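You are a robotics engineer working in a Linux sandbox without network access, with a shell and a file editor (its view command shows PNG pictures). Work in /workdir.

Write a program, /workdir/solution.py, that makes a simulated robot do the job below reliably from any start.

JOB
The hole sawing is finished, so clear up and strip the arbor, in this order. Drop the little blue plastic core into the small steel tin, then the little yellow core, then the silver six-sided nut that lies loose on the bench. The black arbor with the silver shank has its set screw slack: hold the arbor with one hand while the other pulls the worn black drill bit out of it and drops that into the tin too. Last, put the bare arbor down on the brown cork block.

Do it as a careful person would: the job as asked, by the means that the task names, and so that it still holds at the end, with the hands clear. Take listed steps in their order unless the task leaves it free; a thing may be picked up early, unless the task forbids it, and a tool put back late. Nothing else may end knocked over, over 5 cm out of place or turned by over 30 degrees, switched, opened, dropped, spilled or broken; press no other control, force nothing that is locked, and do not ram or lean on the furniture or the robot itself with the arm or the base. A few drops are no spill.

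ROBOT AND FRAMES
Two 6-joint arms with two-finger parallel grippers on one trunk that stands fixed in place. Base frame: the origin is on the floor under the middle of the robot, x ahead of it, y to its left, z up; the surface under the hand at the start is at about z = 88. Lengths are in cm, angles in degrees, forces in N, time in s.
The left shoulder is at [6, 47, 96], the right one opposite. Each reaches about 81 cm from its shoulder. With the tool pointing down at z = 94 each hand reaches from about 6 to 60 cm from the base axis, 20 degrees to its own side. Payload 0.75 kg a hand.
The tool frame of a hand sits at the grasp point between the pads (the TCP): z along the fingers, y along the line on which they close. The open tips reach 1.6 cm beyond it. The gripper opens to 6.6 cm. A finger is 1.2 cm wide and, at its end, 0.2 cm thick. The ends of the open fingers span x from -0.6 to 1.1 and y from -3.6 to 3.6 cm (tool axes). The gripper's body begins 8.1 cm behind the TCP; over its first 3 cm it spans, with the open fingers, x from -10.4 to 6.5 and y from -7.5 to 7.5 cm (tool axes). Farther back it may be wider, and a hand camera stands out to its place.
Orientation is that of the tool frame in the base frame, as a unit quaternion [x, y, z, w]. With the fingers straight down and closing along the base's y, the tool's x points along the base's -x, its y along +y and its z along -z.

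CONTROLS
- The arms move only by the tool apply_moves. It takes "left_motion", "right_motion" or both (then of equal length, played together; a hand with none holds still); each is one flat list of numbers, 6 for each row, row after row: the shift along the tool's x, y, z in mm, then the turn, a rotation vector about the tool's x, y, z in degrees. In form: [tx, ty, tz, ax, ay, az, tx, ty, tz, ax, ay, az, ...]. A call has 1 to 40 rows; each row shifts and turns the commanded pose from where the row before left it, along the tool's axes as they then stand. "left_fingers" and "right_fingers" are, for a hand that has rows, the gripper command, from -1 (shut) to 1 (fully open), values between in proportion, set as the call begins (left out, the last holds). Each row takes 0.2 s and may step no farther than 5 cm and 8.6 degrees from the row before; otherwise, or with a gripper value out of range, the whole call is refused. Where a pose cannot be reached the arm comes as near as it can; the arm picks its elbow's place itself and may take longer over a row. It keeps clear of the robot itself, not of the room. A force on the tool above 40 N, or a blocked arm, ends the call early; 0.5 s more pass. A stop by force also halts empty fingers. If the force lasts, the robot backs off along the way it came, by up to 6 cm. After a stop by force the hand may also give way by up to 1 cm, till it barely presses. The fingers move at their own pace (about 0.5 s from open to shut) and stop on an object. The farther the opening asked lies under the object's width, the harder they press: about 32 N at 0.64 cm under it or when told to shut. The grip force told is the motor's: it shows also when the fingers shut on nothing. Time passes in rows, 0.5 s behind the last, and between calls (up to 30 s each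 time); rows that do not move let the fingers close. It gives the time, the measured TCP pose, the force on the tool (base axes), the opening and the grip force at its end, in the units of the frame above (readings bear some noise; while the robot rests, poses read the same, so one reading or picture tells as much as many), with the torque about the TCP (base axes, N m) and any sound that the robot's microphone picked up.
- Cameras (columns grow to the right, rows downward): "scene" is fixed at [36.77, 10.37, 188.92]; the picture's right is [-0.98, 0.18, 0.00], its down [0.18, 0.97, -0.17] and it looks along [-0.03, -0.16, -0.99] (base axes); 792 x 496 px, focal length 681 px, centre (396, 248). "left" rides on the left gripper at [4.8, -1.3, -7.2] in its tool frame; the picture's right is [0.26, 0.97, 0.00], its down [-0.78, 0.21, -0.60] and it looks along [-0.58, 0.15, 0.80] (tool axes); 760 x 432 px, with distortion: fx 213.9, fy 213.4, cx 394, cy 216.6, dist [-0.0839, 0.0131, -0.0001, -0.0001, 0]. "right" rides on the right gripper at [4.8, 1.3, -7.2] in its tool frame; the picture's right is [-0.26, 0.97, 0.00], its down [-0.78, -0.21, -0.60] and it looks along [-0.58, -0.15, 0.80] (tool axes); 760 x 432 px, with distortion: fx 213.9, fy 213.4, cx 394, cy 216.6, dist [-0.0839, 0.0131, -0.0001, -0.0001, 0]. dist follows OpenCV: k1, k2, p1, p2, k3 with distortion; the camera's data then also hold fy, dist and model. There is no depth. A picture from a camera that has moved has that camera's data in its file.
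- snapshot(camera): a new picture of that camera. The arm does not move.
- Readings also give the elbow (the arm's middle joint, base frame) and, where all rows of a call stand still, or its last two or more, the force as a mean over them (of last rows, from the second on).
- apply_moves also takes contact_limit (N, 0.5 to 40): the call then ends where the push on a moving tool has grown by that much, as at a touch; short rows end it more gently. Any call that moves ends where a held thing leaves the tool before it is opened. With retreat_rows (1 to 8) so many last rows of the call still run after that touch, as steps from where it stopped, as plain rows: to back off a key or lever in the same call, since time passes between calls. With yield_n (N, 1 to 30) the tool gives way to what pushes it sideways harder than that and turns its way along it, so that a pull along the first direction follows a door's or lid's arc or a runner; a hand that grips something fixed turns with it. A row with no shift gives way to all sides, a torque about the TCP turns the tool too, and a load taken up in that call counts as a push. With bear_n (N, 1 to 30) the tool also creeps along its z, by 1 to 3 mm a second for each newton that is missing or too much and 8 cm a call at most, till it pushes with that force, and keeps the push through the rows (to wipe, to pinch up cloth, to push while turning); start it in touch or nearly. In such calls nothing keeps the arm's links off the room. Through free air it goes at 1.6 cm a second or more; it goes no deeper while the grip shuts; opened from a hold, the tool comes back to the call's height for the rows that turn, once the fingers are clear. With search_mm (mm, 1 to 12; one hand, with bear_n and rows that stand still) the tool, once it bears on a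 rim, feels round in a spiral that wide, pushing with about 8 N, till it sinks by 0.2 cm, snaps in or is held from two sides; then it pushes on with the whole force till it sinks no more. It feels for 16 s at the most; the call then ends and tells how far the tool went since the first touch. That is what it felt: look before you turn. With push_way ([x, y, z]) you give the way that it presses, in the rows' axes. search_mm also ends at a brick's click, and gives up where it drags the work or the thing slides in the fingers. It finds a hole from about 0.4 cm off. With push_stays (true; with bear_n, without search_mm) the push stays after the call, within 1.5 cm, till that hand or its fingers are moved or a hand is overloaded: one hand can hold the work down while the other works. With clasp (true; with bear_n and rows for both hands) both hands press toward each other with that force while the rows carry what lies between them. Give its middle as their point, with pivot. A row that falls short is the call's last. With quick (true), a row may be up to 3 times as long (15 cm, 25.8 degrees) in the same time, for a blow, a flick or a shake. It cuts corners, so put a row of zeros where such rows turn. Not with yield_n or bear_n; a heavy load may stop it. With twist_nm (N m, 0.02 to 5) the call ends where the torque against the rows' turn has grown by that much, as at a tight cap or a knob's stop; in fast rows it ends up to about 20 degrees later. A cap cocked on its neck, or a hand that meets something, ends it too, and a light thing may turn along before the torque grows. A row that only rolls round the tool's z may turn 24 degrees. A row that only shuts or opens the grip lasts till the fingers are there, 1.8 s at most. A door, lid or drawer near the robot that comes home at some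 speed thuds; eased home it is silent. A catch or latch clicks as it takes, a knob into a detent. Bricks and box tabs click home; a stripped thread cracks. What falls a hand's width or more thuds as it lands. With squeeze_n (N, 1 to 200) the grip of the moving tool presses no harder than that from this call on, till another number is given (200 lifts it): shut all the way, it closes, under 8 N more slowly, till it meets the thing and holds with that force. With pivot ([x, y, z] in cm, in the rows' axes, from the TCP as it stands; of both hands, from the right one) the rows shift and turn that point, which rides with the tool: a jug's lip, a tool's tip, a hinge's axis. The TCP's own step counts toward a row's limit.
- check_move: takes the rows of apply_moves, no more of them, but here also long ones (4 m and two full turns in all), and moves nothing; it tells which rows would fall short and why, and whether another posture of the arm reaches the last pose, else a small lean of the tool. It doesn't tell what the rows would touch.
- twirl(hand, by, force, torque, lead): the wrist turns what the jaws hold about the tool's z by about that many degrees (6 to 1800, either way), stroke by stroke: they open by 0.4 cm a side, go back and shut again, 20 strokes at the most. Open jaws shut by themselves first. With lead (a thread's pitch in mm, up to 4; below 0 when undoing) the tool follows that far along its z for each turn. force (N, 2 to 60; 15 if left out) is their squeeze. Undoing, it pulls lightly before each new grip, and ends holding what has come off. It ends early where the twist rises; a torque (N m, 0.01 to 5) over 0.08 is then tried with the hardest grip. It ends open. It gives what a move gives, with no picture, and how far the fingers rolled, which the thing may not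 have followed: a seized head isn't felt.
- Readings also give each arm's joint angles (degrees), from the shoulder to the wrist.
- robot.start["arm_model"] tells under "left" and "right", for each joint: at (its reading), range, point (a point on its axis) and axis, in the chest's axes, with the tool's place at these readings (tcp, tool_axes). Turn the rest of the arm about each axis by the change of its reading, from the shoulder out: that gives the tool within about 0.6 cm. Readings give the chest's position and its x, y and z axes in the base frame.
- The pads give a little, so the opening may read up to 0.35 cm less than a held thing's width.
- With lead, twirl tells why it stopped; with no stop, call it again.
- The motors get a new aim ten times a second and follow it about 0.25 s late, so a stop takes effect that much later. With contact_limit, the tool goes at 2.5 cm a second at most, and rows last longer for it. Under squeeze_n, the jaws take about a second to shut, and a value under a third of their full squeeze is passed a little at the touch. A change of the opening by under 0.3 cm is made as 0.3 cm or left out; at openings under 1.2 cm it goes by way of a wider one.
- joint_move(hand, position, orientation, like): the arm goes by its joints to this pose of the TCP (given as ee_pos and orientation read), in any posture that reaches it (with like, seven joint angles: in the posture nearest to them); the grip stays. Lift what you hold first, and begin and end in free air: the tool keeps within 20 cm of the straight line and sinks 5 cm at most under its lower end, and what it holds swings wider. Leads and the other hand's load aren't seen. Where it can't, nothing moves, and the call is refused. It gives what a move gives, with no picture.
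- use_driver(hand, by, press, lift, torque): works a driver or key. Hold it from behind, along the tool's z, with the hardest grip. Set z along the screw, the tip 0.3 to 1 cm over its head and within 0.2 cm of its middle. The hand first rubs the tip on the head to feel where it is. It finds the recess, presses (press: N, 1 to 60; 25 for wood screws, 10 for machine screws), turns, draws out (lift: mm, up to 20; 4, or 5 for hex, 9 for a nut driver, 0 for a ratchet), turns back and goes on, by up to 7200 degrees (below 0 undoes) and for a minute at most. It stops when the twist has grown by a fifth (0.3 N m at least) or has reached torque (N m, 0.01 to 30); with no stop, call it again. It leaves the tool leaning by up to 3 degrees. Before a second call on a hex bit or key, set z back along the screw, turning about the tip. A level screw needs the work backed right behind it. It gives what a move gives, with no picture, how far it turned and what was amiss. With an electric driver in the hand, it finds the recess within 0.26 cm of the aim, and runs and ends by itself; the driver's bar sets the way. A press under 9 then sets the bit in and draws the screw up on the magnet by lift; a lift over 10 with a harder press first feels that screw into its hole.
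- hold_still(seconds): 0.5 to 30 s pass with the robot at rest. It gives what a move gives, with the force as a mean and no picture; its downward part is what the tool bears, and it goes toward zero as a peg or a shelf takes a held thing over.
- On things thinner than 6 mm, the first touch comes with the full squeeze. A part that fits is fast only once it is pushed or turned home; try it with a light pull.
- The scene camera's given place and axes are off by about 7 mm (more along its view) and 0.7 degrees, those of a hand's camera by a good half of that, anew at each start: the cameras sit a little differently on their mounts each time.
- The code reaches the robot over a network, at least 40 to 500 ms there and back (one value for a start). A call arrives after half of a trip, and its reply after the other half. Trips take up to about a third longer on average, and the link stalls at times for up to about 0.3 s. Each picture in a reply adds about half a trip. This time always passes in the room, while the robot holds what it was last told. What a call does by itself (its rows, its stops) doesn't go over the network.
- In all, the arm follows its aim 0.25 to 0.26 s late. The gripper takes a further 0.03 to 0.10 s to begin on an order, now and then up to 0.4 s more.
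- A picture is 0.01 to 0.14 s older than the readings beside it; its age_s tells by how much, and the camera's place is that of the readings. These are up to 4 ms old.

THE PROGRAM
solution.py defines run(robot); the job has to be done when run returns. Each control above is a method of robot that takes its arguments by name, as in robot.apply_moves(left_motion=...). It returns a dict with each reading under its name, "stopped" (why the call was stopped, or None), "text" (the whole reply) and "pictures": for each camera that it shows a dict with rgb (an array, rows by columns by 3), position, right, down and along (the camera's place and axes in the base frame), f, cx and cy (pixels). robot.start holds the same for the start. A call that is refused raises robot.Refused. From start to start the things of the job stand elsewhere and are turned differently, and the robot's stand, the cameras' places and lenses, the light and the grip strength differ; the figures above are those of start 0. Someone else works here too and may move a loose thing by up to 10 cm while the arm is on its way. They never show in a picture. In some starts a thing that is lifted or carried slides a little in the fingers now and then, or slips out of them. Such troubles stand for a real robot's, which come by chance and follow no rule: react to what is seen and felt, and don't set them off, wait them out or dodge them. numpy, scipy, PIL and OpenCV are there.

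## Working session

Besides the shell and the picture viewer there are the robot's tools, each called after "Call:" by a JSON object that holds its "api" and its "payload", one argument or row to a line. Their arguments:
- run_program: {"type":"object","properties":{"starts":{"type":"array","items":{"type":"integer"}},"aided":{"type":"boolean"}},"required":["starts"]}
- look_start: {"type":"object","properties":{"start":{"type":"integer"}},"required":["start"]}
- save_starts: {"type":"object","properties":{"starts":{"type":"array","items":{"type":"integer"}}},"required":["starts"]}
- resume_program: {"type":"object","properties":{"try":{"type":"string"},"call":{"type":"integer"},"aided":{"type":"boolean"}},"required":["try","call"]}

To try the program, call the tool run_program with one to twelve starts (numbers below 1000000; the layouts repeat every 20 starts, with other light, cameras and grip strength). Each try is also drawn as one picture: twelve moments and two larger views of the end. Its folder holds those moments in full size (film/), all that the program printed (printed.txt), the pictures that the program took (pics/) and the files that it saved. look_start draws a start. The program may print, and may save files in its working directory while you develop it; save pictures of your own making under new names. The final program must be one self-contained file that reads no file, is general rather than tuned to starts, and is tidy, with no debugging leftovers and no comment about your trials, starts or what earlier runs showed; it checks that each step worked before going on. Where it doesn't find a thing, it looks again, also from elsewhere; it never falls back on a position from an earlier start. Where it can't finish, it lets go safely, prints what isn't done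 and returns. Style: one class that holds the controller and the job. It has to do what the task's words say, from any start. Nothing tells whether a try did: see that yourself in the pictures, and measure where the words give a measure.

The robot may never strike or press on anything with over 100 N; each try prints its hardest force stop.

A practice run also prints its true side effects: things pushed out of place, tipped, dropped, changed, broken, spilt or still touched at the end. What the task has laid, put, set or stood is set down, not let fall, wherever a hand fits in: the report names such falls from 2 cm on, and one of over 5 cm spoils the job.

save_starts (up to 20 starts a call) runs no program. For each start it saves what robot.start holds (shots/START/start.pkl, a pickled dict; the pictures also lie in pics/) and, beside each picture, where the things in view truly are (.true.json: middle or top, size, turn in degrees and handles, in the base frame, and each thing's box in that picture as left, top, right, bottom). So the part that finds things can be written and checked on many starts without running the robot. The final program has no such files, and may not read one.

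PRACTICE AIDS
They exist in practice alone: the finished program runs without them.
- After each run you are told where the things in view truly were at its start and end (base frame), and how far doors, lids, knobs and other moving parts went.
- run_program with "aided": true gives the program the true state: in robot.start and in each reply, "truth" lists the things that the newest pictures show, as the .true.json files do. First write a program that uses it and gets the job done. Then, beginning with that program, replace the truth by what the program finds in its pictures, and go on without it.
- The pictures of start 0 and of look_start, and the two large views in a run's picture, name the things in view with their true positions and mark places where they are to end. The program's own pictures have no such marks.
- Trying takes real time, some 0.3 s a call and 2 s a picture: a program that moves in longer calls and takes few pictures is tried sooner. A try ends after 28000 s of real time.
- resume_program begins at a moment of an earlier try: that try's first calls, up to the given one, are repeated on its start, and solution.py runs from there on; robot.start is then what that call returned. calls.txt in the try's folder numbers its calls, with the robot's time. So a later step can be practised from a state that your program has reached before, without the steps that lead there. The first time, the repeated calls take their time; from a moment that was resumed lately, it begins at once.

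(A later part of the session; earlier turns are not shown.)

```bash
cd /workdir && cat src/c_vision.py
```

```text
# ---------------------------------------------------------------- seeing

CELL = 0.25
MAP_X, MAP_Y = np.arange(14, 78, CELL), np.arange(-50, 50, CELL)
MAP = grid(MAP_X, MAP_Y, [0]).reshape(len(MAP_X), len(MAP_Y), 3)
SURE = 0.42  # the least score at which a thing counts as seen


def view_of(picture):
    """A picture with its camera; 'hidden' marks the pixels that tell nothing."""
    rgb = cv2.GaussianBlur(np.asarray(picture["rgb"], np.float32), (0, 0), 0.6)
    axes = np.stack([picture["right"], picture["down"], picture["along"]], 1)
    return SimpleNamespace(
        rgb=rgb, hidden=np.zeros(rgb.shape[:2], np.float32), wood=np.ones(3),
        position=np.array(picture["position"], float), axes=Rotation.from_matrix(axes).as_matrix(),
        focal=np.array([picture["f"], picture.get("fy", picture["f"])], np.float32),
        centre=np.array([picture["cx"], picture["cy"]], np.float32),
        lens=[float(k) for k in picture.get("dist", (0, 0))[:2]])


def project(view, points):
    local = ((points - view.position) @ view.axes).astype(np.float32)
    flat = local[..., :2] / np.maximum(local[..., 2:], 0.01)
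    r2 = np.minimum(flat[..., :1] ** 2 + flat[..., 1:] ** 2, 9)
    return view.centre + view.focal * flat * (1 + view.lens[0] * r2 + view.lens[1] * r2 * r2)


def hide(view, corners, margin=3):
    """Marks the pixels that a convex body covers, and some more around them."""
    points = np.concatenate([corners, (corners[:, None] + corners).reshape(-1, 3) / 2])
    hull = np.int32(cv2.convexHull(np.float32(project(view, points).clip(-5000, 5000))))
    cv2.fillConvexPoly(view.hidden, hull, 1)
    cv2.polylines(view.hidden, [hull], True, 1, 2 * margin)


def sample(view, points):
    """The colours seen at a table of points, relative to the bench's, and which are in sight."""
    pixels = project(view, points)
    hidden = cv2.remap(view.hidden, pixels, None, cv2.INTER_NEAREST, borderValue=1)
    return cv2.remap(view.rgb, pixels, None, cv2.INTER_LINEAR) / view.wood.astype(np.float32), hidden == 0


def take_wood_colour(view, middle, half):
    """Sets the bench's colour from a square of it."""
    steps = np.linspace(-half, half, 40)
    view.wood = np.ones(3)
    colours, seen = sample(view, grid(middle[0] + steps, middle[1] + steps, [BENCH])[None])
    colours = colours[seen] if seen.any() else view.rgb.reshape(-1, 3)
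    light = colours.sum(1)
    view.wood = np.median(colours[light >= 0.7 * np.percentile(light, 80)], 0) + 1


def is_wood(colours):
    light = colours.mean(-1)
    return (abs(colours[..., 0] - colours[..., 2]) < 0.13 * (light + 0.2)) & (light > 0.5) & (light < 1.4)


def outline(form, eye, count):
    """Points on a shape's outline as seen from the eye, with outward normals and tints."""
    ahead = unit(-eye)
    across = unit(np.cross(ahead, np.eye(3)[np.argmin(abs(ahead))]))
    plane = np.stack([across, np.cross(ahead, across)], 1)

    def flat(points):
        return (points - eye) @ plane / np.maximum((points - eye) @ ahead, 0.01)[:, None]

    hulls = [corners[cv2.convexHull(np.float32(flat(corners) * 1000), returnPoints=False)[:, 0]]
             for corners, _ in form.parts]
    sides = [np.roll(flat(hull), -1, 0) - flat(hull) for hull in hulls]
    ends = [np.r_[0, np.cumsum(length(side))] for side in sides]
    spacing = sum(end[-1] for end, part in zip(ends, form.parts) if part[1] is not None) / count
    found = []
    for i, (hull, (_, tint)) in enumerate(zip(hulls, form.parts)):
        if tint is None:
            continue
        at = np.interp(np.arange(spacing / 2, ends[i][-1], spacing), ends[i], range(len(ends[i])))
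        first = at.astype(int) % len(hull)
        edges = np.roll(hull, -1, 0)[first] - hull[first]
        points = hull[first] + edges * (at % 1)[:, None]
        normals = unit(np.cross(edges, points - eye))
        normals *= np.sign(((points - hull.mean(0)) * normals).sum(1, keepdims=True))
        keep = np.ones(len(points), bool)
        for j, other in enumerate(hulls):
            if form.solid and j != i:
                offset = flat(points + 0.1 * normals)[:, None] - flat(other)
                left = sides[j][:, 0] * offset[..., 1] - sides[j][:, 1] * offset[..., 0]
                keep &= (left.min(1) < 0) & (left.max(1) > 0)
        found.append(np.c_[points, normals, np.tile(tint, (len(points), 1))][keep])
    found = np.concatenate(found)
    return found[:, :3], found[:, 3:6], found[:, 6:]


def strength(step, tints):
    """How clearly steps in colour go the way of the tints, up to 1."""
    steel = np.hypot(1.3 * step.sum(-1), 6 * (step[..., 2] - step[..., 0]))
    return np.tanh(np.where(tints.any(-1), (step * tints).sum(-1), steel))


def contrast(view, form, places, gap, count=130):
    """For places that lie close together: how well the picture shows that outline, up to 1."""
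    middle = np.median(places[:, :3], 0)
    points, normals, tints = outline(form, (view.position - middle) @ axes_of(places[0]), count)
    gap = max(gap, 1.3 * length(view.position - middle) / view.focal[0])
    colours, seen = sample(view, at_place(np.r_[points - gap * normals, points + gap * normals], places))
    count = len(points)
    seen = seen[:, :count] & seen[:, count:]
    total = (strength(colours[:, :count] - colours[:, count:], tints) * seen).sum(1)
    return total / np.maximum(0.8 * seen.sum(1) + 0.2 * count, 0.55 * count)


def refine(view, form, place, slack, expected=None):
    """The best place near the given one, and its contrast.
    slack: how far each of the six numbers may plausibly lie from the expected ones."""
    rng = np.random.default_rng(0)
    slack = np.maximum(slack, 1e-4)
    expected = place if expected is None else expected
    ray = unit(place[:3] - view.position)
    depth = np.r_[ray, 0, 0, 0] * min(slack[2], 0.6) / max(abs(ray[2]), 0.3)
    first = np.diag(np.minimum(slack, [0.25, 0.25, 0.1, 4, 4, 4]) ** 2) + np.outer(depth, depth)
    spread = first
    for gap in (0.3, 0.25, 0.2, 0.15, 0.1, 0.1, 0, 0, 0, 0, 0):
        places = rng.multivariate_normal(place, spread + 0.002 * first, 160, method="cholesky")
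        places[0] = place
        scores = contrast(view, form, places, gap)
        best = np.argsort(0.012 * (((places - expected) / slack) ** 2).sum(1) - scores)[:24]
        offsets = places[best] - place
        place, spread = places[best].mean(0), offsets.T @ offsets / len(best)
    return place, contrast(view, form, place[None], 0.12)[0]


def six_sided(view, place):
    """How well the edges at a nut's rim keep to its three directions: about 0 for a washer."""
    steps = np.arange(-1.6, 1.61, 0.08)
    points = grid(steps, steps, [0]).reshape(len(steps), -1, 3)
    colours, seen = sample(view, at_place(points, place))
    slope = cv2.Scharr(colours.mean(-1), -1, 0, 1) + 1j * cv2.Scharr(colours.mean(-1), -1, 1, 0)
    weights = abs(slope) * seen * (abs(length(points) - 1.25) < 0.2)
    return -(weights * np.cos(6 * np.angle(slope))).sum() / (weights.sum() + 1e-6)


def likeness(view, name, place):
    """How well what lies within and around an outline suits the thing, from 0 to 1."""
    def colours(points):
        found, seen = sample(view, at_place(points, place)[None])
        return (found[seen] if seen.any() else found[0]) + 0.02

    def light(points, percent=50):
        return np.percentile(colours(points).mean(1), percent)

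    def blueness(points):
        return np.median(np.log(colours(points)) @ [-1, 0, 1])

    eye = (view.position - place[:3]) @ axes_of(place)
    points, normals, _ = outline(SHAPES[name], eye, 60)
    wood_around = is_wood(colours(points + 0.8 * normals)).mean()
    suits = ramp(wood_around, 0.25, 0.55)
    if name.endswith("core"):
        tinge = blueness(post(0.6, -0.6, 0.6, 12))
        suits *= ramp(tinge, 0.25, 0.42) if name == "blue core" else ramp(-tinge, 0, 0.12)
        bore = 1 - light(ring(0.1, 1)) / light(ring(0.65, 1))
        return suits * (0.85 if abs(place[4]) > 45 else 0.6 + 0.4 * ramp(bore, 0.05, 0.2))
    if name == "nut" and length(eye) < 40:
        return suits * ramp(six_sided(view, place), 0.12, 0.3)
    if name == "nut":
        face, hole, rim = light(ring(1.0)), light(ring(0.35)), ring(1.28, 0, 12)
        corners = (colours(rim[::2]).mean() - colours(rim[1::2]).mean()) / (abs(face - light(ring(1.8))) + 0.1)
        wide_hole = (face - light(ring(0.58))) / (abs(face - hole) + 0.01)
        return suits * ramp(corners, 0.03, 0.25) * ramp(face - hole, 0.03, 0.15) * ramp(wide_hole, 0.3, 0.7)
    if name == "tin":
        mouth = np.r_[ring(1, 0, 8), ring(2, 0, 16), ring(2.9)]
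        below = length((mouth + (mouth - eye) * TIN_HEIGHT / max(eye[2], 0.1))[:, :2])
        floor, wall = mouth[below < 3.2], mouth[below > 4.2]
        suits *= ramp(light(floor), 0.55, 0.85) if len(floor) > 14 and length(eye) > 40 else 1
        return suits * (ramp(-light(wall, 70), -1.0, -0.85) if len(wall) > 14 else 1)
    if name == "cork block":
        steps = np.arange(-1, 1.1, 0.4)
        patches = grid([-4, 0, 4], [-1.5, 1.5], [0])[:, None] + grid(steps, steps, [0])
        found, seen = sample(view, at_place(patches, place))
        speckles = np.median(abs(np.diff(found[..., 2])), 1)[seen.mean(1) > 0.7]
        return suits * (ramp(np.percentile(speckles, 40), 0.015, 0.03) if len(speckles) else 0.8)
    if name == "arbor":
        shank = rod(0.2, -3.8, -2.2)
        shine = ramp(light(shank) - light(rod(0.7, -0.6, 1.4)), 0, 0.15)
        on_cork = place[2] > BENCH + CORK_HEIGHT
        return (1 if on_cork else suits) * (0.75 + 0.25 * shine) * ramp(blueness(shank), -0.25, -0.05)
    if name == "bit":
        beyond = [contrast(view, shape([(rod(0.3, x - 1, x + 1), DARK)]), place[None], 0.2)[0] for x in (-6, 6)]
        return ramp(wood_around, 0.55, 0.85) * ramp(-max(beyond), -0.45, -0.2)
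    return ramp(contrast(view, shape([BIT_END]), place[None], 0.15)[0], 0.15, 0.35)


def search(view, name, spot, radius, rests, doubt, trust=0.0):
    """The best place of a thing within the radius of a spot, and its score.
    doubt: how far its height may be off, as the camera's place isn't known exactly.
    trust: the share of the score that its outline earns alone."""
    form = SHAPES[name]
    step = 0.5 if name == "cork block" else 0.28
    steps = np.arange(-(radius // step), radius // step + 1) * step
    fits = []
    for height, pitch, yaws in rests:
        places = [grid(spot[0] + steps, spot[1] + steps, [BENCH + height], [yaw], [pitch], [0]) for yaw in yaws]
        scores = np.concatenate([contrast(view, form, part, step, 60) for part in places])
        places = np.concatenate(places)
        slack = np.array([1.5, 1.5, doubt, 25 if len(yaws) > 1 else 0, 5 * doubt, 4 * doubt])
        for _ in range(min(2 + int(radius / 2), len(steps))):
            start = places[np.argmax(scores)]
            scores[(length(places[:, :2] - start[:2]) < 0.9) & (abs(wrap(places[:, 3] - start[3])) < 90)] = -1
            place, score = refine(view, form, start, slack)
            fits.append((place, score * (trust + (1 - trust) * likeness(view, name, place))))
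    return max(fits, key=lambda fit: fit[1])


def fit_fingers(view, opening):
    """For a view in the tool frame: how far the fingertips show from their place, and how well."""
    form = shape([(part, DARK) for part in finger_parts(opening, 0, 1)]
                 + [(part, None) for part in finger_parts(opening, 1, 3)])
    steps = np.arange(-1.0, 1.01, 0.1)
    places = grid(steps, steps, [-0.5, 0, 0.5], [0], [0], [0])
    start = places[np.argmax(contrast(view, form, places, 0.2))]
    place, score = refine(view, form, start, np.array([2.0, 2, 2, 0, 0, 0]), np.zeros(6))
    return place[:3], score


def blur(image, size):
    return cv2.GaussianBlur(np.float32(image), (0, 0), size / CELL)


def disc(radius):
    return cv2.getStructuringElement(cv2.MORPH_ELLIPSE, (2 * int(radius / CELL) + 1,) * 2)


def widen(area, radius):
    return cv2.dilate(np.uint8(area), disc(radius)) > 0


def depth_in(area):
    """How far each cell of the map lies within an area."""
    return CELL * cv2.distanceTransform(np.uint8(area), cv2.DIST_L2, 5)


def map_value(table, points):
    cells = np.rint((points[..., :2] - MAP[0, 0, :2]) / CELL).astype(int).clip(0, np.array(table.shape) - 1)
    return table[cells[..., 0], cells[..., 1]]


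def read_bench(view):
    """Areas of the map: what is in sight, the bench's extent, and where something lies."""
    colours, seen = sample(view, MAP + BENCH * UP)
    light, wood = colours.mean(-1), seen & is_wood(blur(colours, 0.3))
    _, labels, stats, _ = cv2.connectedComponentsWithStats(cv2.morphologyEx(np.uint8(wood), cv2.MORPH_OPEN, disc(1.5)))
    large = np.flatnonzero(stats[:, cv2.CC_STAT_AREA] * CELL ** 2 > 150)
    points = cv2.findNonZero(np.uint8(np.isin(labels, large[large > 0])))
    extent = np.zeros(wood.shape, np.uint8)
    if points is not None:
        cv2.fillConvexPoly(extent, cv2.convexHull(points), 1)
    around = (blur(light * wood, 3) + 0.01) / (blur(wood, 3) + 0.01)
    odd = seen & (~wood | (blur(light, 0.3) < 0.72 * around) | (light > 1.17 * around))
    clutter = cv2.morphologyEx(cv2.morphologyEx(np.uint8(odd), cv2.MORPH_CLOSE, disc(0.75)), cv2.MORPH_OPEN, disc(0.25))
    return seen, extent > 0, clutter > 0


def footprint(view, name, place):
    """The area of the map that a thing covers in a view from above."""
    area = np.zeros(MAP.shape[:2], np.uint8)
    for corners, _ in SHAPES[name].parts:
        rays = at_place(corners, place) - view.position
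        points = view.position + rays * (BENCH - view.position[2]) / rays[:, 2:]
        cells = np.rint((points - MAP[0, 0])[:, 1::-1] / CELL).astype(np.int32)
        cv2.fillConvexPoly(area, cv2.convexHull(cells), 1)
    return area > 0


def likely_spots(view, name, area, count):
    """The spots in an area of the map where a blob of the thing's size and colour shows best."""
    inner, outer, height, tint = SHAPES[name].blob
    rings = np.r_[ring(inner, BENCH + height, 12), ring(outer, BENCH + height, 12)]
    spots, found = MAP[area], [np.zeros(0)]
    for first in range(0, len(spots), 10000):
        colours, seen = sample(view, spots[first:first + 10000, None] + rings)
        steps = strength(0.5 * (colours[:, :12] - colours[:, 12:]), tint)
        plain = 1 - strength(0.3 * (colours[:, 12:] - 1), STEEL)
        found.append(np.sort(np.maximum(steps, 0) * plain * seen[:, :12], 1)[:, 2:9].mean(1))
    scores = np.zeros(area.shape, np.float32)
    scores[area] = np.concatenate(found)
    scores = blur(scores, 1.5 if name == "bit" else 0.12 * outer)
    peaks = (scores == cv2.dilate(scores, disc(max(outer, 1.5)))) & (scores > 0.004)
    return MAP[peaks][np.argsort(-scores[peaks])[:count]]


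def find_all(view, name, area, doubt):
    """The places in an area of the map where the thing seems to lie, the likeliest first."""
    radius = {"tin": 2.3, "cork block": 3.1, "arbor": 1.5, "bit": 1.5}.get(name, 0.6)
    spots = likely_spots(view, name, area, {"nut": 12, "arbor": 5, "bit": 8}.get(name, 4))
    fits = [search(view, name, spot, radius, SHAPES[name].rests, doubt) for spot in spots]
    return [(place, score) for place, score in sorted(fits, key=lambda fit: -fit[1]) if score > 0.1]
```

```bash
cd /workdir && sed -n 1,380p src/d_job.py
```

```text
# ---------------------------------------------------------------- the job

SIDES = ("left", "right")
PARKS = {"left": (np.array([12.0, 24, 106]), facing(-80, 0)),
         "right": (np.array([12.0, -24, 106]), facing(80, 0))}
# How far a joint's command has to lead it, going down and going up; refined as the arm moves.
LEADS = np.array([[-0.2, -2.0, -1.2, -0.2, -0.3, -0.3], [0.2, 0.0, 0.0, 0.2, 0.2, 0.3]])
CLUTTER_HEIGHT = 3.2
HIGH, LOW = 8.0, 4.2  # of a hand and its load above the bench, to pass over the tin or the rest
TOO_HARD = 1.6  # the strain from which a thing counts as out of reach
TRIES = 14


class Job:
    """Drives both arms and does the job."""

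    def __init__(self, robot):
        self.robot = robot
        self.reply = robot.start
        self.arms = {}
        for side in SIDES:
            position, axes = self.pose(side)
            view = view_of(robot.start["pictures"][side])
            self.arms[side] = SimpleNamespace(
                command=(position, axes), leads=LEADS.copy(), parked=False, load=None,
                camera=((view.position - position) @ axes, axes.T @ view.axes), mounts=[], mishaps=[])
            self.hand_view(side, position + [8, 0, 0], robot.start)
        self.scene = None  # the last view from above, with the areas of the map read from it
        self.shift = np.zeros(3)  # what the hand cameras say has to be added to its places
        self.room = None  # for each cell of the map, the distance to what lies on the bench
        self.places = {}
        self.misses = []  # (name, place) where the scene camera saw a thing that wasn't there
        self.first_view = None
        self.left_over_tin = set()

    # ------------------------------------------------------------ the steps

    def work(self):
        steps = [("the blue core is not in the tin", lambda: self.clear_away("blue core")),
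                 ("the yellow core is not in the tin", lambda: self.clear_away("yellow core")),
                 ("the nut is not in the tin", lambda: self.clear_away("nut")),
                 ("the bit is not out of the arbor", self.strip_arbor),
                 ("the bit is not in the tin", lambda: self.clear_away("bit")),
                 ("the arbor is not on the cork block", self.lay_arbor)]
        try:
            while steps:
                self.persist(steps[0][1])
                steps.pop(0)
        except RuntimeError as trouble:
            print(f"Giving up: {trouble}. Not done: " + "; ".join(text for text, _ in steps) + ".")
        for side in SIDES:
            try:
                self.persist(lambda: self.withdraw(side))
            except RuntimeError:
                print(f"The {side} hand could not be withdrawn.")

    def persist(self, step):
        """Calls a step, which does what comes next, till it finds that it is done."""
        for _ in range(TRIES):
            try:
                if step():
                    return
            except (InterruptedError, self.robot.Refused) as mishap:
                print(f"Trying again: {mishap}")
                for side, arm in self.arms.items():
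                    arm.mishaps.append(self.pose(side))
        raise RuntimeError("too many tries")

    def clear_away(self, name):
        if name in self.left_over_tin and self.survey(name) is None:
            return True
        self.known("tin")
        if self.fetch("right", name):
            self.drop_in_tin("right")
        return False

    def strip_arbor(self):
        if self.arms["right"].load and self.arms["right"].load.name == "bit":
            self.set_down("right", *self.pose("right"), BENCH)
        return self.fetch("left", "arbor", to_pull=True) and self.pull_bit()

    def lay_arbor(self):
        if not self.holder("arbor") and self.arbor_on_cork():
            return True
        self.known("cork block")
        if self.fetch("left", "arbor"):
            self.lay_on_cork("left")
        return False

    def withdraw(self, side):
        if self.arms[side].load:
            self.set_down(side, *self.free_spot(side, 0), BENCH)
        self.stand_aside(side)
        return True

    # ------------------------------------------------------------ handling

    def holder(self, name):
        return next((side for side, arm in self.arms.items() if arm.load and arm.load.name == name), None)

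    def fetch(self, taker, name, to_pull=False):
        """Takes a thing, or brings it to where that hand can. Tells whether the hand has it."""
        side = self.holder(name)
        if side is None:
            place = self.find(name)
            ease = {hand: strain(hand, *grips(name, place)).min()
                    for hand, arm in self.arms.items() if not arm.load}
            direct = strain(taker, *grips(name, place, to_pull)).min() < TOO_HARD
            side = taker if direct else min(ease, key=ease.get)
            if ease[side] > 3 * TOO_HARD:
                self.misses.append((name, place - np.r_[self.shift, 0, 0, 0]))
                raise InterruptedError(f"the {name} seems out of reach")
            self.pick(side, name, place, to_pull and direct)
        load = self.arms[side].load
        if side == taker and (load.to_pull or not to_pull):
            return True
        spot = self.free_spot(side, 0, lambda places: strain(taker, *grips(name, places, to_pull)).min(-1))
        self.set_down(side, *spot, BENCH)
        return False

    def pick(self, side, name, place, to_pull):
        form, arm = SHAPES[name], self.arms[side]
        position, axes = self.best_grip(side, name, place, to_pull)
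        self.travel(side, position - 8 * axes[:, 2], axes, FULL_OPENING)
        place = self.confirm(side, name, place)
        position, axes = self.best_grip(side, name, place, to_pull, axes)
        if abs(wrap(place_of(position, self.pose(side)[1].T @ axes)[3])) > 25:
            self.reach(side, position - 8 * axes[:, 2], axes)
        for distance in (3.8, 1.2):
            self.reach(side, position - distance * axes[:, 2], axes, opening=form.opening)
            place = self.follow(side, name, place)
            positions, choices = grips(name, place, to_pull)
            nearest = np.argmin(length((choices - axes).reshape(-1, 9)))
            position, axes = positions[nearest], choices[nearest]
        self.touch(side, position, axes, 0.8 if name in ("nut", "bit") else 0.0)
        self.take_hold(side, name, place)
        arm.load.to_pull = to_pull
        position, axes = self.pose(side)
        self.reach(side, position + 3.0 * UP, axes, leeway=0.8)

    def take_hold(self, side, name, place):
        """Shuts the fingers on a thing and notes how it sits in them."""
        position, axes = self.pose(side)
        low, high = SHAPES[name].widths
        if not low < self.set_fingers(side, 0) < high:
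            self.set_fingers(side, SHAPES[name].opening)
            raise InterruptedError(f"the fingers did not close on the {name}")
        self.left_over_tin.discard(name)
        self.arms[side].load = SimpleNamespace(
            name=name, position=(place[:3] - position) @ axes * [1, 0, 1], axes=axes.T @ axes_of(place),
            tool_axes=axes, place=place, to_pull=False)

    def let_go(self, side, *gaps):
        self.arms[side].load, width = None, self.reply[side + "_width"]
        for gap in gaps:
            self.set_fingers(side, width + gap)

    def set_down(self, side, position, axes, level):
        """Brings the load over a pose, lowers it till it rests on the level, and lets go."""
        position = position + (level - self.lowest(side, position, axes, load_only=True)) * UP
        self.travel(side, position + (BENCH + LOW - level) * UP, axes)
        self.touch(side, position, axes, 1.8)
        name, place = self.arms[side].load.name, self.load_place(side)
        self.let_go(side, 0.6, 1.2, 1.9, 2.8)  # by steps, so that nothing starts to roll
        self.places[name] = place
        self.move(side, [(self.pose(side)[0] + 2.5 * UP, axes)])

    def drop_in_tin(self, side):
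        name = self.arms[side].load.name
        tin = self.known("tin")
        offset, axes = self.best_release(side, tin)
        above = offset + max(HIGH - TIN_HEIGHT - self.lowest(side, offset, axes), 0) * UP
        if name == "bit":
            above -= 0.7 * (offset + self.low_end(side, axes)) * [1, 1, 0]
        lean = np.degrees(np.arcsin(-axes[2, 0]))
        steep = axes @ turn(1, lean - np.clip(lean, -40, 40))
        distance = max(7.0, (HIGH - TIN_HEIGHT - self.lowest(side, np.zeros(3), steep)) / -steep[2, 2])
        self.travel(side, tin[:3] - distance * steep[:, 2], steep)
        tin = self.confirm(side, "tin", tin)
        for goal in (above, offset):
            self.reach(side, tin[:3] + goal, axes)
            tin = self.follow(side, "tin", tin)
        if length((self.pose(side)[0] - tin[:3] - offset)[:2]) > 0.6:
            self.reach(side, tin[:3] + offset, axes)
        self.check_loads(side)
        self.let_go(side, 1.2)
        self.left_over_tin.add(name)
        self.move(side, [(tin[:3] + offset + 2.5 * UP, axes)])

    def low_end(self, side, axes):
        """Where the held bit's lower end lies from the TCP."""
        load = self.arms[side].load
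        along = (axes @ load.axes)[..., 0]
        return axes @ load.position - np.sign(along[..., 2:]) * BIT_HALF * along

    def pull_bit(self):
        """The left hand holds the arbor low over the bench and the right one draws the bit."""
        def pulling(places):
            position, axes = bit_grip(places)
            drawn = position + 7 * axes_of(places)[..., 0]
            return sum(self.cost("right", at, axes, 3.0) for at in (position, drawn, position - 8 * axes[..., 2])) / 2

        self.stand_aside("right")
        self.travel("left", *self.free_spot("left", LOW, pulling))
        arbor = self.load_place("left")
        position, axes = bit_grip(arbor)
        self.travel("right", position - 8 * axes[:, 2], axes, FULL_OPENING)
        for distance, radius in ((4.0, 2.5), (1.8, 1.0), (0.0, 0.6)):
            self.check_loads("left")
            arbor = self.follow("right", "arbor with bit", arbor, radius)
            position, axes = bit_grip(arbor)
            self.reach("right", position - distance * axes[:, 2], axes, opening=SHAPES["bit"].opening)
        along = axes_of(arbor)[:, 0]
        self.take_hold("right", "bit", np.r_[arbor[:3] + BIT_SEAT * along, arbor[3:]])
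        self.move("right", [(self.pose("right")[0] + 7 * along, axes)], step=0.6)
        self.check_loads("left")
        self.stand_aside("left")
        return True

    def lay_on_cork(self, side):
        load = self.arms[side].load
        cork = self.known("cork block")
        turns = np.arange(0, 360, 5.0)
        positions, choices = self.poses_with_load(side, cork, turns)
        across = np.sin(np.radians(turns + load.place[3] - cork[3])) ** 2
        best = np.argmin(self.cost(side, positions, choices, 5.0) + 1.5 * across ** 2 + 0.3 * across)
        offset, axes = positions[best] - cork[:3], choices[best]
        lift = (LOW - CORK_HEIGHT) * UP
        self.travel(side, cork[:3] + offset + lift - 1.5 * unit(axes[:, 2] * [1, 1, 0]), axes)
        cork = self.confirm(side, "cork block", cork)
        self.reach(side, cork[:3] + offset + lift, axes)
        cork = self.follow(side, "cork block", cork)
        self.set_down(side, cork[:3] + offset, axes, BENCH + CORK_HEIGHT)

    def arbor_on_cork(self):
        arbor = self.survey("arbor")
        if arbor is None or "cork block" not in self.places:
            return False
        cork = self.places["cork block"]
        return all(abs((arbor - cork)[:3] @ axes_of(cork)) < [4.8, 2.6, 2.5])

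    # ------------------------------------------------------------ planning

    def load_place(self, side, position=None, axes=None):
        load = self.arms[side].load
        if position is None:
            position, axes = self.pose(side)
        return place_of(position + axes @ load.position, axes @ load.axes)

    def load_points(self, side):
        """The load's corners in the tool frame."""
        load = self.arms[side].load
        if not load:
            return np.zeros((0, 3))
        return carried(SHAPES["arbor with bit" if load.to_pull else load.name].corners, load.position, load.axes)

    def lowest(self, side, position, axes, load_only=False):
        """The height of the lowest point of a hand and its load."""
        points = self.load_points(side)
        if not load_only:
            points = np.r_[points, finger_points(3.0), HAND_BODY]
        return carried(points, position, axes)[..., 2].min(-1)

    def clearance(self, points):
        """How far points are from the tin's wall and from whatever else lies on the bench."""
        gap = np.maximum(map_value(self.room, points - self.shift), points[..., 2] - BENCH - CLUTTER_HEIGHT)
        if "tin" in self.places:
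            offset = points - self.places["tin"][:3]
            gap = np.minimum(gap, np.maximum(abs(length(offset[..., :2]) - TIN_RADIUS), offset[..., 2]))
        return gap

    def crowding(self, side, positions, axes, opening):
        """A cost for poses that bring the hand near to things."""
        fingers = self.clearance(carried(finger_points(opening), positions, axes)).min(-1)
        body = carried(HAND_BODY, positions, axes)
        body = np.minimum(self.clearance(body), body[..., 2] - BENCH).min(-1)
        return excess(-fingers, -1.4, 1.0) + excess(-body, -2.6, 1.3)

    def cost(self, side, positions, axes, opening):
        """A cost for poses that are hard to reach, near to things, or like one that ended in a mishap."""
        costs = strain(side, positions, axes) + self.crowding(side, positions, axes, opening)
        for position, bad in self.arms[side].mishaps:
            costs += 0.5 * np.exp(-5 * ((axes - bad) ** 2).sum((-1, -2)) - (length(positions - position) / 15) ** 2)
        return costs

    def best_grip(self, side, name, place, to_pull, near=None):
        positions, axes = grips(name, place, to_pull)
        costs = (self.cost(side, positions, axes, SHAPES[name].opening)
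                 + 0.5 * self.cost(side, positions - 8 * axes[..., 2], axes, FULL_OPENING)
                 + 2.0 * (axes[:, 2, 0] + (0.45 if name == "bit" else 0.15)) ** 2)
        if near is not None:
            costs += 0.5 * length((axes - near).reshape(-1, 9))
        return positions[np.argmin(costs)], axes[np.argmin(costs)]

    def poses_with_load(self, side, spots, turns):
        """Tool poses that stand the load on spots, as it lay but turned about the vertical."""
        load = self.arms[side].load
        axes = turn(2, turns) @ load.tool_axes
        middle = load.position + load.axes @ [-0.5 if load.name == "arbor" else 0, 0, 0]
        height = -self.lowest(side, -axes @ middle, axes, load_only=True)
        return spots[..., :3] + height[..., None] * UP - axes @ middle, axes

    def free_spot(self, side, lift, next_cost=None):
        """A pose that has the load over free bench, where what comes next is easy too."""
        load = self.arms[side].load
        choices = grid(np.arange(24, 52, 2.0), np.arange(-15, 19, 3.0), [BENCH + lift], np.arange(0, 360, 15))
        free = map_value(self.scene.free, choices - np.r_[self.shift, 0])
        choices, free = choices[free > min(3, free.max() - 1)], free[free > min(3, free.max() - 1)]
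        positions, axes = self.poses_with_load(side, choices, choices[:, 3])
        places = np.c_[positions + axes @ load.position, choices[:, 3] + load.place[3],
                       np.tile(load.place[4:], (len(choices), 1))]
        points = carried(self.load_points(side)[::5], positions, axes) - self.shift
        costs = (self.cost(side, positions, axes, 5.0) + excess(-free, -6.5, 2.5)
                 + excess(-map_value(self.scene.free, points).min(-1), -3.5, 2)
                 + 0.01 * length(positions - self.pose(side)[0])
                 + 0.1 * length((axes - self.pose(side)[1]).reshape(-1, 9)))
        if next_cost:
            costs += next_cost(places)
        return positions[np.argmin(costs)], axes[np.argmin(costs)]

    def best_release(self, side, tin):
        """From where to drop the load: the tool's offset from the rim's middle, and its axes."""
        load = self.arms[side].load
        choices = grid(range(0, 360, 10), range(-65, 66, 5), [-1.0, -0.3, 0.5])
        axes = facing(choices[:, 0], choices[:, 1])
        outward = unit((tin[:3] - SHOULDERS[side]) * [1, 1, 0])
        costs = 0.25 * choices[:, 2] + ((choices[:, 1] - 15) / 70) ** 2
        if load.name == "bit":
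            # Slanted and with its foot at the far wall, so that it falls to lie across the tin.
            along = unit(self.low_end(side, axes) - axes @ load.position)
            slant = np.degrees(np.arccos(-along[:, 2]))
            toward = unit(along * [1, 1, 0])
            offsets = 2.4 * toward + (choices[:, 2:] - 2.2) * UP - self.low_end(side, axes)
            costs += ((slant - 20) / 12) ** 2 + excess(slant, 35, 3) + 0.5 * (1 - toward @ outward)
        else:
            # Side by side in the near half, which leaves room for the bit's foot.
            aside = {"blue core": 0.9, "yellow core": -0.9}.get(load.name, 0) * np.cross(UP, outward)
            offsets = aside - 0.7 * outward + choices[:, 2:] * UP - axes @ load.position
        costs += (self.cost(side, tin[:3] + offsets, axes, self.reply[side + "_width"] + 1.2)
                  + 0.7 * strain(side, tin[:3] + offsets + 4 * UP, axes))
        return offsets[np.argmin(costs)], axes[np.argmin(costs)]

    # ------------------------------------------------------------ looking

    def known(self, name):
        return self.places[name] if name in self.places else self.find(name)

    def find(self, name):
        """Where a thing lies, as seen from above or else by a hand."""
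        for _ in range(2):
            place = self.survey(name)
            if place is None and name in self.left_over_tin:
                raise InterruptedError(f"the {name} is not on the bench after all")
            if place is None and any(arm.load for arm in self.arms.values()):
                for side in SIDES:
                    self.withdraw(side)
                raise InterruptedError(f"an arm may have hidden the {name}")
            if place is None:
                place = self.look_around(name)
            if place is not None:
                return place
        raise RuntimeError(f"the {name} is nowhere to be seen")

    def survey(self, name):
        """Clears the scene camera's view, maps the bench and looks for a thing on it."""
        for side in sorted(SIDES, key=lambda hand: bool(self.arms[hand].load)):
            self.stand_aside(side)
        view = view_of(self.robot.snapshot(camera="scene")["pictures"]["scene"])
        for side in SIDES:
            self.hide_arm(view, side)
        take_wood_colour(view, (48, 0), 18)
        self.first_view = self.first_view or view
        seen, extent, clutter = read_bench(view)
        if self.scene:
            extent, clutter = extent | self.scene.extent, np.where(seen, clutter, self.scene.clutter)
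        self.scene = SimpleNamespace(view=view, extent=extent, clutter=clutter, others=[])
        for other in ("tin", "cork block"):
            if other not in self.places or sample(view, at_place(SHAPES[other].corners, self.places[other])[None] - self.shift)[1].all():
```

```bash
cd /workdir && sed -n 381,800p src/d_job.py; cat dev/wrap.py
```

```text
                place = self.best_seen(view, other, 0.05, self.shift)
                if place is not None:
                    self.places[other] = place
            if other in self.places:
                clutter |= footprint(view, other, self.places[other] - np.r_[self.shift, 0, 0, 0])
        if name in ("tin", "cork block"):
            place = self.places.get(name)
        else:
            place = self.best_seen(view, name, 0.05, self.shift)
            if place is not None:
                whole = "arbor with bit" if name == "arbor" else name
                clutter = clutter & ~widen(footprint(view, whole, place - np.r_[self.shift, 0, 0, 0]), 0.8)
        self.scene.clutter = clutter
        self.scene.free = depth_in(extent & ~clutter)
        self.room = depth_in(~(clutter & extent)) - depth_in(clutter & extent)
        return place

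    def best_seen(self, view, name, doubt, shift):
        """The likeliest place of a thing in a view, passing over those that proved wrong."""
        fits = []
        if name != "tin" and "tin" in self.places:
            hide(view, at_place(TIN_WALL, self.places["tin"]) - shift, 1)
        if name not in ("tin", "cork block") and "cork block" in self.places:
            cork = self.places["cork block"]
            if name == "arbor":
                rests = [(height + CORK_HEIGHT, pitch, yaws) for height, pitch, yaws in SHAPES[name].rests]
                fits.append(search(view, name, cork[:3] - shift, 4.0, rests, doubt))
            hide(view, at_place(SHAPES["cork block"].corners, cork) - shift, 1)
        hands = {"tin": ["right"], "cork block": ["left"]}.get(name, SIDES)
        ranked = []
        for place, score in fits + find_all(view, name, widen(self.scene.extent, 1), doubt):
            misses = sum(what == name and length((at - place)[:2]) < 1.5 for what, at in self.misses)
            distance = min(length(place[:3] - SHOULDERS[hand]) for hand in hands)
            score *= 1 - ramp(distance - (3 if name == "tin" else 0), 70.5, 76)
            self.scene.others.append((name, place))
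            if (name == "bit" or name in self.left_over_tin) and self.was_there(name, place + np.r_[shift - self.shift, 0, 0, 0], doubt):
                continue
            if score > SURE and misses < (2 if name in self.left_over_tin else 3):
                ranked.append((score * 0.6 ** misses, place + np.r_[shift, 0, 0, 0]))
        return max(ranked, key=lambda entry: entry[0])[1] if ranked else None

    def was_there(self, name, place, doubt):
        """Whether the first view from above already showed such an outline at a place."""
        steps = np.linspace(-3, 3, 21) * doubt
        places = place + grid(steps, steps, [0], [0], [0], [0])
        return contrast(self.first_view, SHAPES[name], places, 0.15).max() > 0.4

    def look_around(self, name):
        """Looks for a thing with the free hands, from above the bench."""
        for side, outward in (("right", -1), ("left", 1)):
            if self.arms[side].load:
                continue
            for x, y, yaw in ((30, 30, 20), (36, 16, 35), (28, 4, 60), (42, 28, 0)):
                self.travel(side, np.array([x, outward * y, BENCH + 16]), facing(-outward * yaw, 0), FULL_OPENING)
                place = self.best_seen(self.hand_view(side, np.array([x + 8, outward * y])), name, 0.8, np.zeros(3))
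                if place is not None:
                    return place
            self.stand_aside(side)
        return None

    def hide_arm(self, view, side):
        position, axes = self.pose(side)
        hand = np.r_[finger_points(self.reply[side + "_width"]), HAND_BODY, self.load_points(side)]
        wrist, elbow = position - HAND * axes[:, 2], np.array(self.reply[side + "_elbow"])
        link = grid([-4, 4], [-4, 4], [0])
        hide(view, np.r_[carried(hand[::2], position, axes), link + wrist] - self.shift, 14)
        hide(view, np.r_[link + wrist, link + elbow] - self.shift, 14)

    def hand_view(self, side, near, reply=None):
        """A picture from a hand, its camera's place set right by where the fingertips show."""
        arm, opening = self.arms[side], self.reply[side + "_width"]
        view = view_of((reply or self.robot.snapshot(camera=side))["pictures"][side])
        take_wood_colour(view, near, 10)
        own = SimpleNamespace(**{**vars(view), "position": arm.camera[0], "axes": arm.camera[1]})
        if not arm.load and opening > FULL_OPENING - 0.2:
            arm.mounts.append(fit_fingers(own, FULL_OPENING))
        best = sorted(arm.mounts, key=lambda fit: -fit[1])[:3]
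        offset = np.median([fit[0] for fit in best if fit[1] > max(best[0][1] - 0.05, 0.6)] or [np.zeros(3)], 0)
        own.position = own.position - offset
        view.position = view.position - self.pose(side)[1] @ offset
        for first in range(len(FINGER) - 1):
            for part in finger_parts(opening, first, first + 1):
                hide(own, part)
        if arm.load:
            for corners, _ in SHAPES[arm.load.name].parts:
                hide(own, carried(corners, arm.load.position, arm.load.axes), 8)
        take_wood_colour(view, near, 10)
        return view

    def confirm(self, side, name, place):
        """The first look with a hand at what the scene camera saw."""
        rests = SHAPES[name].rests
        if name in ("arbor", "bit", "cork block"):
            rests = [(place[2] - BENCH, rests[0][1], place[3] + np.arange(-18, 19, 6))]
        seen_at = place - np.r_[self.shift, 0, 0, 0]
        try:
            found = self.sight(side, name, place, 4.2, rests, 0)
        except InterruptedError:
            self.misses.append((name, seen_at))
            raise
        self.misses += [(what, at) for what, at in self.scene.others
                        if what == name and length((at - seen_at)[:2]) > 3]
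        self.scene.others = [entry for entry in self.scene.others if entry[0] != name]
        change = (found - place)[:3] * [1, 1, 0]
        if name not in ("tin", "cork block") and length(self.shift + change) < 3.5:
            self.shift = self.shift + change
            for other in self.places.keys() - {name}:
                self.places[other] = self.places[other] + np.r_[change, 0, 0, 0]
        return found

    def follow(self, side, name, place, radius=1.2):
        """Another look at a thing from nearer by."""
        upright = name == "tin" or name.endswith("core") and abs(place[4]) < 45
        pitch = place[4] if name == "arbor with bit" else min((rest[1] for rest in SHAPES[name].rests),
                                                               key=lambda rest: abs(rest - place[4]))
        yaws = place[3] + np.array([0] if upright else [-8, -4, 0, 4, 8])
        trust = 0 if name == "arbor with bit" else 0.75
        return self.sight(side, name, place, radius, [(place[2] - BENCH, pitch, yaws)], trust)

    def sight(self, side, name, near, radius, rests, trust):
        place, score = search(self.hand_view(side, near), name, near, radius, rests, 0.8, trust)
        if score < SURE or abs(place[2] - near[2]) > 2.0 or length((place - near)[:2]) > 1.2 * radius + 1.2:
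            self.places.pop(name, None)
            raise InterruptedError(f"the {side} hand does not see the {name} where it was")
        self.places[name] = place
        return place

    # ------------------------------------------------------------ moving

    def pose(self, side):
        return (np.array(self.reply[side + "_ee_pos"], float),
                Rotation.from_quat(self.reply[side + "_orientation"]).as_matrix())

    def check_loads(self, needed):
        """Notes what has slipped out of the fingers."""
        for side, arm in self.arms.items():
            if arm.load and self.reply[side + "_width"] < 0.5 * SHAPES[arm.load.name].widths[0]:
                name, place = arm.load.name, self.load_place(side)
                arm.load = None
                print(f"The {name} slipped out of the {side} hand.")
                if "tin" in self.places and length((place - self.places["tin"])[:2]) < TIN_RADIUS + 2:
                    self.left_over_tin.add(name)
        if needed and not self.arms[needed].load:
            raise InterruptedError(f"the {needed} hand is empty")

    def send(self, side, rows, opening=None):
        arm = self.arms[side]
        arm.parked, loaded = False, bool(arm.load)
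        order = {side + "_motion": [float(number) for number in np.ravel(rows)]}
        if opening is not None:
            order[side + "_fingers"] = float(np.clip(2 * opening / FULL_OPENING - 1, -1, 1))
        self.reply = self.robot.apply_moves(**order)
        stopped = self.reply["stopped"]
        if stopped:
            arm.command = self.pose(side)
            self.reply = self.robot.hold_still(seconds=1.0)
        self.check_loads(side if loaded else None)
        if stopped:
            raise InterruptedError(stopped)

    def set_fingers(self, side, opening):
        self.send(side, np.zeros((3, 6)), opening)
        return self.reply[side + "_width"]

    def move(self, side, poses, step=2.2, opening=None, start=None):
        """Runs the tool through the poses, leading each joint by what it is known to lag."""
        arm, each = self.arms[side], np.arange(6)
        began = joints = joints_for(side, *self.pose(side))
        pose, command = start or self.pose(side), arm.command
        if start:
            joints = joints_for(side, *start)
        lead, rising, rows = wrap(joints_for(side, *command) - joints), np.zeros(6, int), []
        asked = np.zeros(6, bool)
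        for goal in poses:
            for aim in joints_for(side, *glide(side, pose, goal, step)):
                change = wrap(aim - joints)
                moves = abs(change) > 0.06
                if not start:
                    rising, asked = np.where(moves, change > 0, rising), asked | moves
                    lead = np.where(moves, arm.leads[rising, each], lead)
                joints = np.where(moves, aim, joints)
                following = pose_for(side, aim + lead)
                rows += rows_between(command, following)
                command = following
            pose = goal
        rows.append(np.zeros(6))
        for first in range(0, len(rows), 40):
            self.send(side, rows[first:first + 40], opening)
        arm.command = command
        if not start:
            ended = joints_for(side, *self.pose(side))
            lag = np.clip(wrap(joints_for(side, *command) - ended), -4, 4)
            way = 2 * rising - 1
            learned = asked & ((wrap(ended - began) * way > 0.1) | ((lag - lead) * way > 0))
            arm.leads[rising[learned], each[learned]] = lag[learned]

    def reach(self, side, position, axes, opening=None, leeway=0.2):
        for _ in range(2):
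            self.move(side, [(position, axes)], 1.5, opening)
            if length(self.pose(side)[0] - position) < leeway:
                break

    def touch(self, side, position, axes, beyond):
        """Lowers the tool in small steps, to so far beyond a pose, or till it stops following."""
        self.reach(side, position + (0.5 + beyond / 4) * UP, axes)
        aim, _ = self.pose(side)
        for _ in range(14):
            height = self.pose(side)[0][2]
            if height < position[2] - beyond + 0.12 or height - aim[2] > np.clip(height - position[2], 0.3, 0.9):
                break
            self.move(side, [(aim - 0.25 * UP, axes)], start=(aim, axes))
            aim = aim - 0.25 * UP

    def travel(self, side, position, axes, opening=None):
        """Backs off along the tool, crosses above what lies on the bench, and comes in again."""
        load = self.arms[side].load
        for height in (LOW, HIGH) if load and load.name == "arbor" else (HIGH,):
            ends = [(at - facing_to[:, 2] * max(BENCH + height - self.lowest(side, at, facing_to), 0)
                     / max(-facing_to[2, 2], 0.5), facing_to) for at, facing_to in (self.pose(side), (position, axes))]
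            positions, turns = glide(side, *ends, 2.2)
            positions += np.maximum(BENCH + height - self.lowest(side, positions, turns), 0)[:, None] * UP
            points = carried(np.r_[self.load_points(side), HAND_BODY], positions, turns)
            if height == HIGH or self.clearance(points).min() > 0.5:
                break
        self.move(side, [ends[0], *zip(positions, turns), (position, axes)], 2.5, opening)

    def stand_aside(self, side):
        """Takes a hand out of the way: off the bench if it is empty, else to its own side of it."""
        arm = self.arms[side]
        if arm.parked:
            return
        if arm.load:
            outward = 1 if side == "left" else -1
            self.travel(side, *self.free_spot(side, LOW, lambda places: excess(-outward * places[:, 1], -15, 4) + 0.03 * places[:, 0]))
        else:
            position, axes = PARKS[side]
            self.travel(side, position, axes)
            self.reply = self.robot.joint_move(hand=side, position=position.tolist(),
                                               orientation=Rotation.from_matrix(axes).as_quat().tolist())
            arm.command = position, axes
        arm.parked = True


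def run(robot):
    Job(robot).work()


# ================================================================ DEV
import pickle as _pk, time as _tm
np.set_printoptions(precision=1, suppress=True, linewidth=200)
_TN = {'tin': 'small tin', 'nut': 'arbor nut', 'arbor': 'drill arbor', 'arbor with bit': 'drill arbor', 'cork block': 'sanding block', 'bit': 'worn pilot drill bit'}
class _Rob:
    def __init__(s, r): s._r = r; s.start = r.start; s.Refused = r.Refused; s.truth = []; s.n = 0; s.fmax = 0
    def __getattr__(s, k):
        def f(**a):
            r = getattr(s._r, k)(**a); s.n += 1
            if k == 'snapshot':
                s.truth = r.get('truth', [])
                _T.update({t['name']: (t['centre'], t.get('tilt')) for t in s.truth if 'centre' in t})
            else:
                s.fmax = max([s.fmax] + [length(np.array(r[h + '_wrist_force'])) for h in SIDES])
                if r['stopped']: _log('STOP', s.n, r['stopped'][:200])
            return r
        return f
_F = open('dev.txt', 'w'); _S = []; _T = {}
def _log(*a): print(*a, file=_F, flush=True)
_search = search
_J = None; _IN = [0]
def _err(name, pl):
    c = [np.array(t['centre']) for t in _J.robot.truth if t['name'] == _TN.get(name, 'plastic core offcut')]
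    return min((pl[:3] - x for x in c), key=length) - UP * {'tin': 3, 'cork block': 1.5, 'nut': .35}.get(name, 0) if c else ''
def search(view, name, spot, radius, rests, doubt, trust=0.0):
    pl, sc = _search(view, name, spot, radius, rests, doubt, trust)
    if _IN[0]:
        _log(f'   {_J.robot.n} sight {name} {sc:.2f} like {likeness(view, name, pl):.2f}', pl, 'd', pl[:3] - spot[:3], 'err', _err(name, pl))
        _S.append(dict(n=_J.robot.n, name=name, spot=spot, radius=radius, rests=rests, place=pl, score=sc,
                       view=dict(vars(view), rgb=cv2.imencode('.png', np.uint8(view.rgb + .5))[1], hidden=np.packbits(view.hidden > 0))))
    return pl, sc
_fa = find_all
_LAST = {}
def find_all(view, name, area, doubt):
    r = _fa(view, name, area, doubt)
    if name in ('tin', 'cork block') and r and name in _LAST and length(_LAST[name] - r[0][0][:3]) < 1: return r
    if r: _LAST[name] = r[0][0][:3]
    _log(f'   {_J.robot.n} all {name}', [(f'{s:.2f}', np.round(p[:2]).astype(int).tolist()) for p, s in r[:4]], 'err', _err(name, r[0][0]) if r else ''); return r
def _wrap(k):
    f = getattr(Job, k)
    def g(s, *a, **kw):
        _IN[0] += k == 'sight'
        if k != 'sight': _log(s.robot.n, 't=%.0f' % s.reply['t'], k, *[x for x in a if isinstance(x, str)], 'Fmax %.0f' % s.robot.fmax); s.robot.fmax = 0
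        try: r = f(s, *a, **kw)
        except InterruptedError as e:
            if not getattr(e, 'seen', 0): _log('!!', k, e); e.seen = 1
            raise
        finally: _IN[0] -= k == 'sight'
        if k in ('best_grip', 'best_release', 'free_spot'):
            p, A = r; p = p + (a[1][:3] if k == 'best_release' else 0)
            _log('   ->', p, 'yaw %.0f lean %.0f' % (np.degrees(np.arctan2(-A[0, 1], A[1, 1])), np.degrees(np.arcsin(-A[2, 0]))), 'strain %.2f crowd %.2f' % (strain(a[0], p, A), s.crowding(a[0], p, A, 4.0)))
        if k in ('take_hold', 'touch'): _log('   at', s.pose(a[0])[0], 'w', s.reply[a[0] + '_width'], s.arms[a[0]].load.position if s.arms[a[0]].load else a[1])
        return r
    setattr(Job, k, g)
for _k in 'sight pick best_grip best_release free_spot take_hold touch set_down drop_in_tin pull_bit lay_on_cork survey look_around let_go'.split(): _wrap(_k)
_L = []; _M = open('moves.txt', 'w'); _mv = Job.move
def _move(s, side, poses, *a, **kw):
    j0 = joints_for(side, *s.pose(side))
    try: _mv(s, side, poses, *a, **kw)
    finally:
        p, A = s.pose(side); j1 = joints_for(side, p, A)
        _L.append(dict(n=s.robot.n, side=side, j0=j0, j1=j1, aim=joints_for(side, *poses[-1]), lag=wrap(joints_for(side, *s.arms[side].command) - j1), load=s.arms[side].load and s.arms[side].load.name, poses=len(poses), touch=bool(kw.get('start')), p=p, A=A))
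        print(s.robot.n, side, 'goal', poses[-1][0], 'off', np.round(p - poses[-1][0], 2).tolist(), 'ang %.1f' % np.degrees(Rotation.from_matrix(A.T @ poses[-1][1]).magnitude()), 'cmd', s.arms[side].command[0] - p, 'F', np.array(s.reply[side + '_wrist_force']), 'w', s.reply[side + '_width'], 'touch' if kw.get('start') else '', file=_M, flush=True)
Job.move = _move
def run(robot):
    global _J
    _J = Job(_Rob(robot))
    try: _J.work()
    finally: _pk.dump(_S, open('sights.pkl', 'wb')); _pk.dump(_L, open('lags.pkl', 'wb')); _log('end t=%.0f calls %d' % (_J.reply['t'], _J.robot.n), 'mounts', {h: [round(float(f[1]), 2) for f in _J.arms[h].mounts] for h in SIDES}, [_T.get(n) for n in ('small tin', 'worn pilot drill bit', 'sanding block', 'drill arbor')])
```

```bash
cd /workdir && ls runs | tail -30; grep -v "sight\| all " runs/012_start35/dev.txt | sed -n 1,200p | cut -c1-190 | tail -75
```

```text
003_start7
006_start3
007_start17
008_start17
009_start0
009_start1
009_start11
009_start2
009_start3
009_start4
010_start1
010_start10
010_start5
010_start6
010_start7
010_start8
010_start9
011_start12
011_start13
011_start14
011_start15
011_start16
011_start18
011_start19
012_start14
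012_start21
012_start22
012_start23
012_start31
012_start35
   -> [49.9 -2.2 90. ] yaw -0 lean 45 strain 0.10 crowd 1.32
42 t=96 touch right Fmax 20
   at [50.  -2.  90.4] w 4.22 [49.8 -2.2 90.1]
47 t=104 take_hold right yellow core Fmax 24
   at [50.  -2.  90.4] w 1.74 [ 0.7 -0.   1. ]
50 t=110 drop_in_tin right Fmax 28
50 t=110 best_release right Fmax 0
   -> [ 61.1 -17.1  95.7] yaw 60 lean 45 strain 0.00 crowd 0.66
57 t=122 let_go right Fmax 21
59 t=127 survey yellow core Fmax 8
62 t=135 survey nut Fmax 7
63 t=135 pick right nut Fmax 0
63 t=135 best_grip right nut Fmax 0
   -> [46.2 -2.  89.6] yaw 68 lean 25 strain 0.03 crowd 0.00
65 t=149 best_grip right nut Fmax 19
   -> [46.2 -2.1 89.5] yaw 64 lean 25 strain 0.01 crowd 0.00
70 t=157 touch right Fmax 20
   at [46.4 -1.8 89.8] w 4.59 [46.1 -2.  89.5]
74 t=164 take_hold right nut Fmax 21
   at [46.5 -1.7 89.8] w 2.29 [0.6 0.  1.1]
77 t=169 drop_in_tin right Fmax 21
77 t=169 best_release right Fmax 0
   -> [ 60.6 -16.5  95.7] yaw 30 lean 40 strain 0.00 crowd 0.25
84 t=180 let_go right Fmax 22
86 t=186 survey nut Fmax 10
89 t=194 survey arbor Fmax 13
90 t=194 pick right arbor Fmax 0
90 t=194 best_grip right arbor Fmax 0
   -> [55.1 -4.2 90.1] yaw 91 lean 40 strain 3.65 crowd 3.49
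92 t=209 best_grip right arbor Fmax 26
   -> [55.2 -4.  89.8] yaw 87 lean 40 strain 1.29 crowd 2.32
97 t=216 touch right Fmax 30
   at [54.6 -4.  89.8] w 5.22 [54.7 -3.9 89.8]
100 t=222 take_hold right arbor Fmax 31
   at [54.6 -4.  89.7] w 2.48 [ 0.5 -0.   0.2]
102 t=226 free_spot right Fmax 13
   -> [44.  -3.3 90.1] yaw 101 lean 40 strain 0.00 crowd 0.00
102 t=226 set_down right Fmax 0
STOP 103 stopped in row 3 (right hand): the force on the tool passed its limit at 40 N (the readings are from after the stop); the commanded pose is now the measured one
!! set_down stopped in row 3 (right hand): the force on the tool passed its limit at 40 N (the readings are from after the stop); the commanded pose is now the measured one
104 t=230 free_spot right Fmax 32
   -> [41.9  2.7 90.1] yaw 71 lean 40 strain 0.00 crowd 0.00
104 t=230 set_down right Fmax 0
105 t=234 touch right Fmax 24
   at [41.9  2.7 90.5] w 2.48 [ 0.5 -0.   0.2]
110 t=242 let_go right Fmax 24
115 t=251 survey arbor Fmax 17
118 t=258 pick left arbor Fmax 12
118 t=258 best_grip left arbor Fmax 0
   -> [42.5  3.  90.1] yaw -110 lean 30 strain 0.05 crowd 0.00
120 t=267 best_grip left arbor Fmax 9
   -> [41.9  2.6 89.5] yaw -108 lean 30 strain 0.01 crowd 0.16
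124 t=273 touch left Fmax 7
   at [41.9  2.5 89.8] w 5.22 [41.9  2.7 89.8]
128 t=280 take_hold left arbor Fmax 21
   at [41.9  2.5 89.8] w 2.44 [ 0.1 -0.   0.7]
131 t=285 pull_bit Fmax 29
131 t=285 free_spot left Fmax 0
   -> [39.9  2.8 94.3] yaw -108 lean 30 strain 0.00 crowd 0.00
143 t=311 take_hold right bit Fmax 20
   at [37.9 -3.2 94.9] w 0.18 [ 1.9 -0.   1.6]
145 t=317 free_spot left Fmax 16
   -> [37.9 14.8 94.3] yaw -108 lean 30 strain 0.00 crowd 0.00
146 t=320 drop_in_tin right Fmax 19
146 t=320 best_release right Fmax 0
   -> [ 61.4 -15.7  97.5] yaw 50 lean 55 strain 0.00 crowd 0.00
153 t=337 let_go right Fmax 17
155 t=343 survey bit Fmax 8
158 t=350 lay_on_cork left Fmax 7
162 t=364 set_down left Fmax 25
163 t=367 touch left Fmax 24
   at [55.5 11.  93.8] w 2.41 [ 0.1 -0.   0.7]
169 t=376 let_go left Fmax 23
174 t=385 survey arbor Fmax 14
end t=393 calls 177 mounts {'left': [0.96, 0.67], 'right': [0.95, 0.57, 0.72, 0.88, 0.87, 0.5]} [([61.4, -16.2, 91.0], 0), ([60.7, -16.8, 92.0], 47), ([54.9, 11.1, 89.5], 0), ([54.6, 11.2, 9
```

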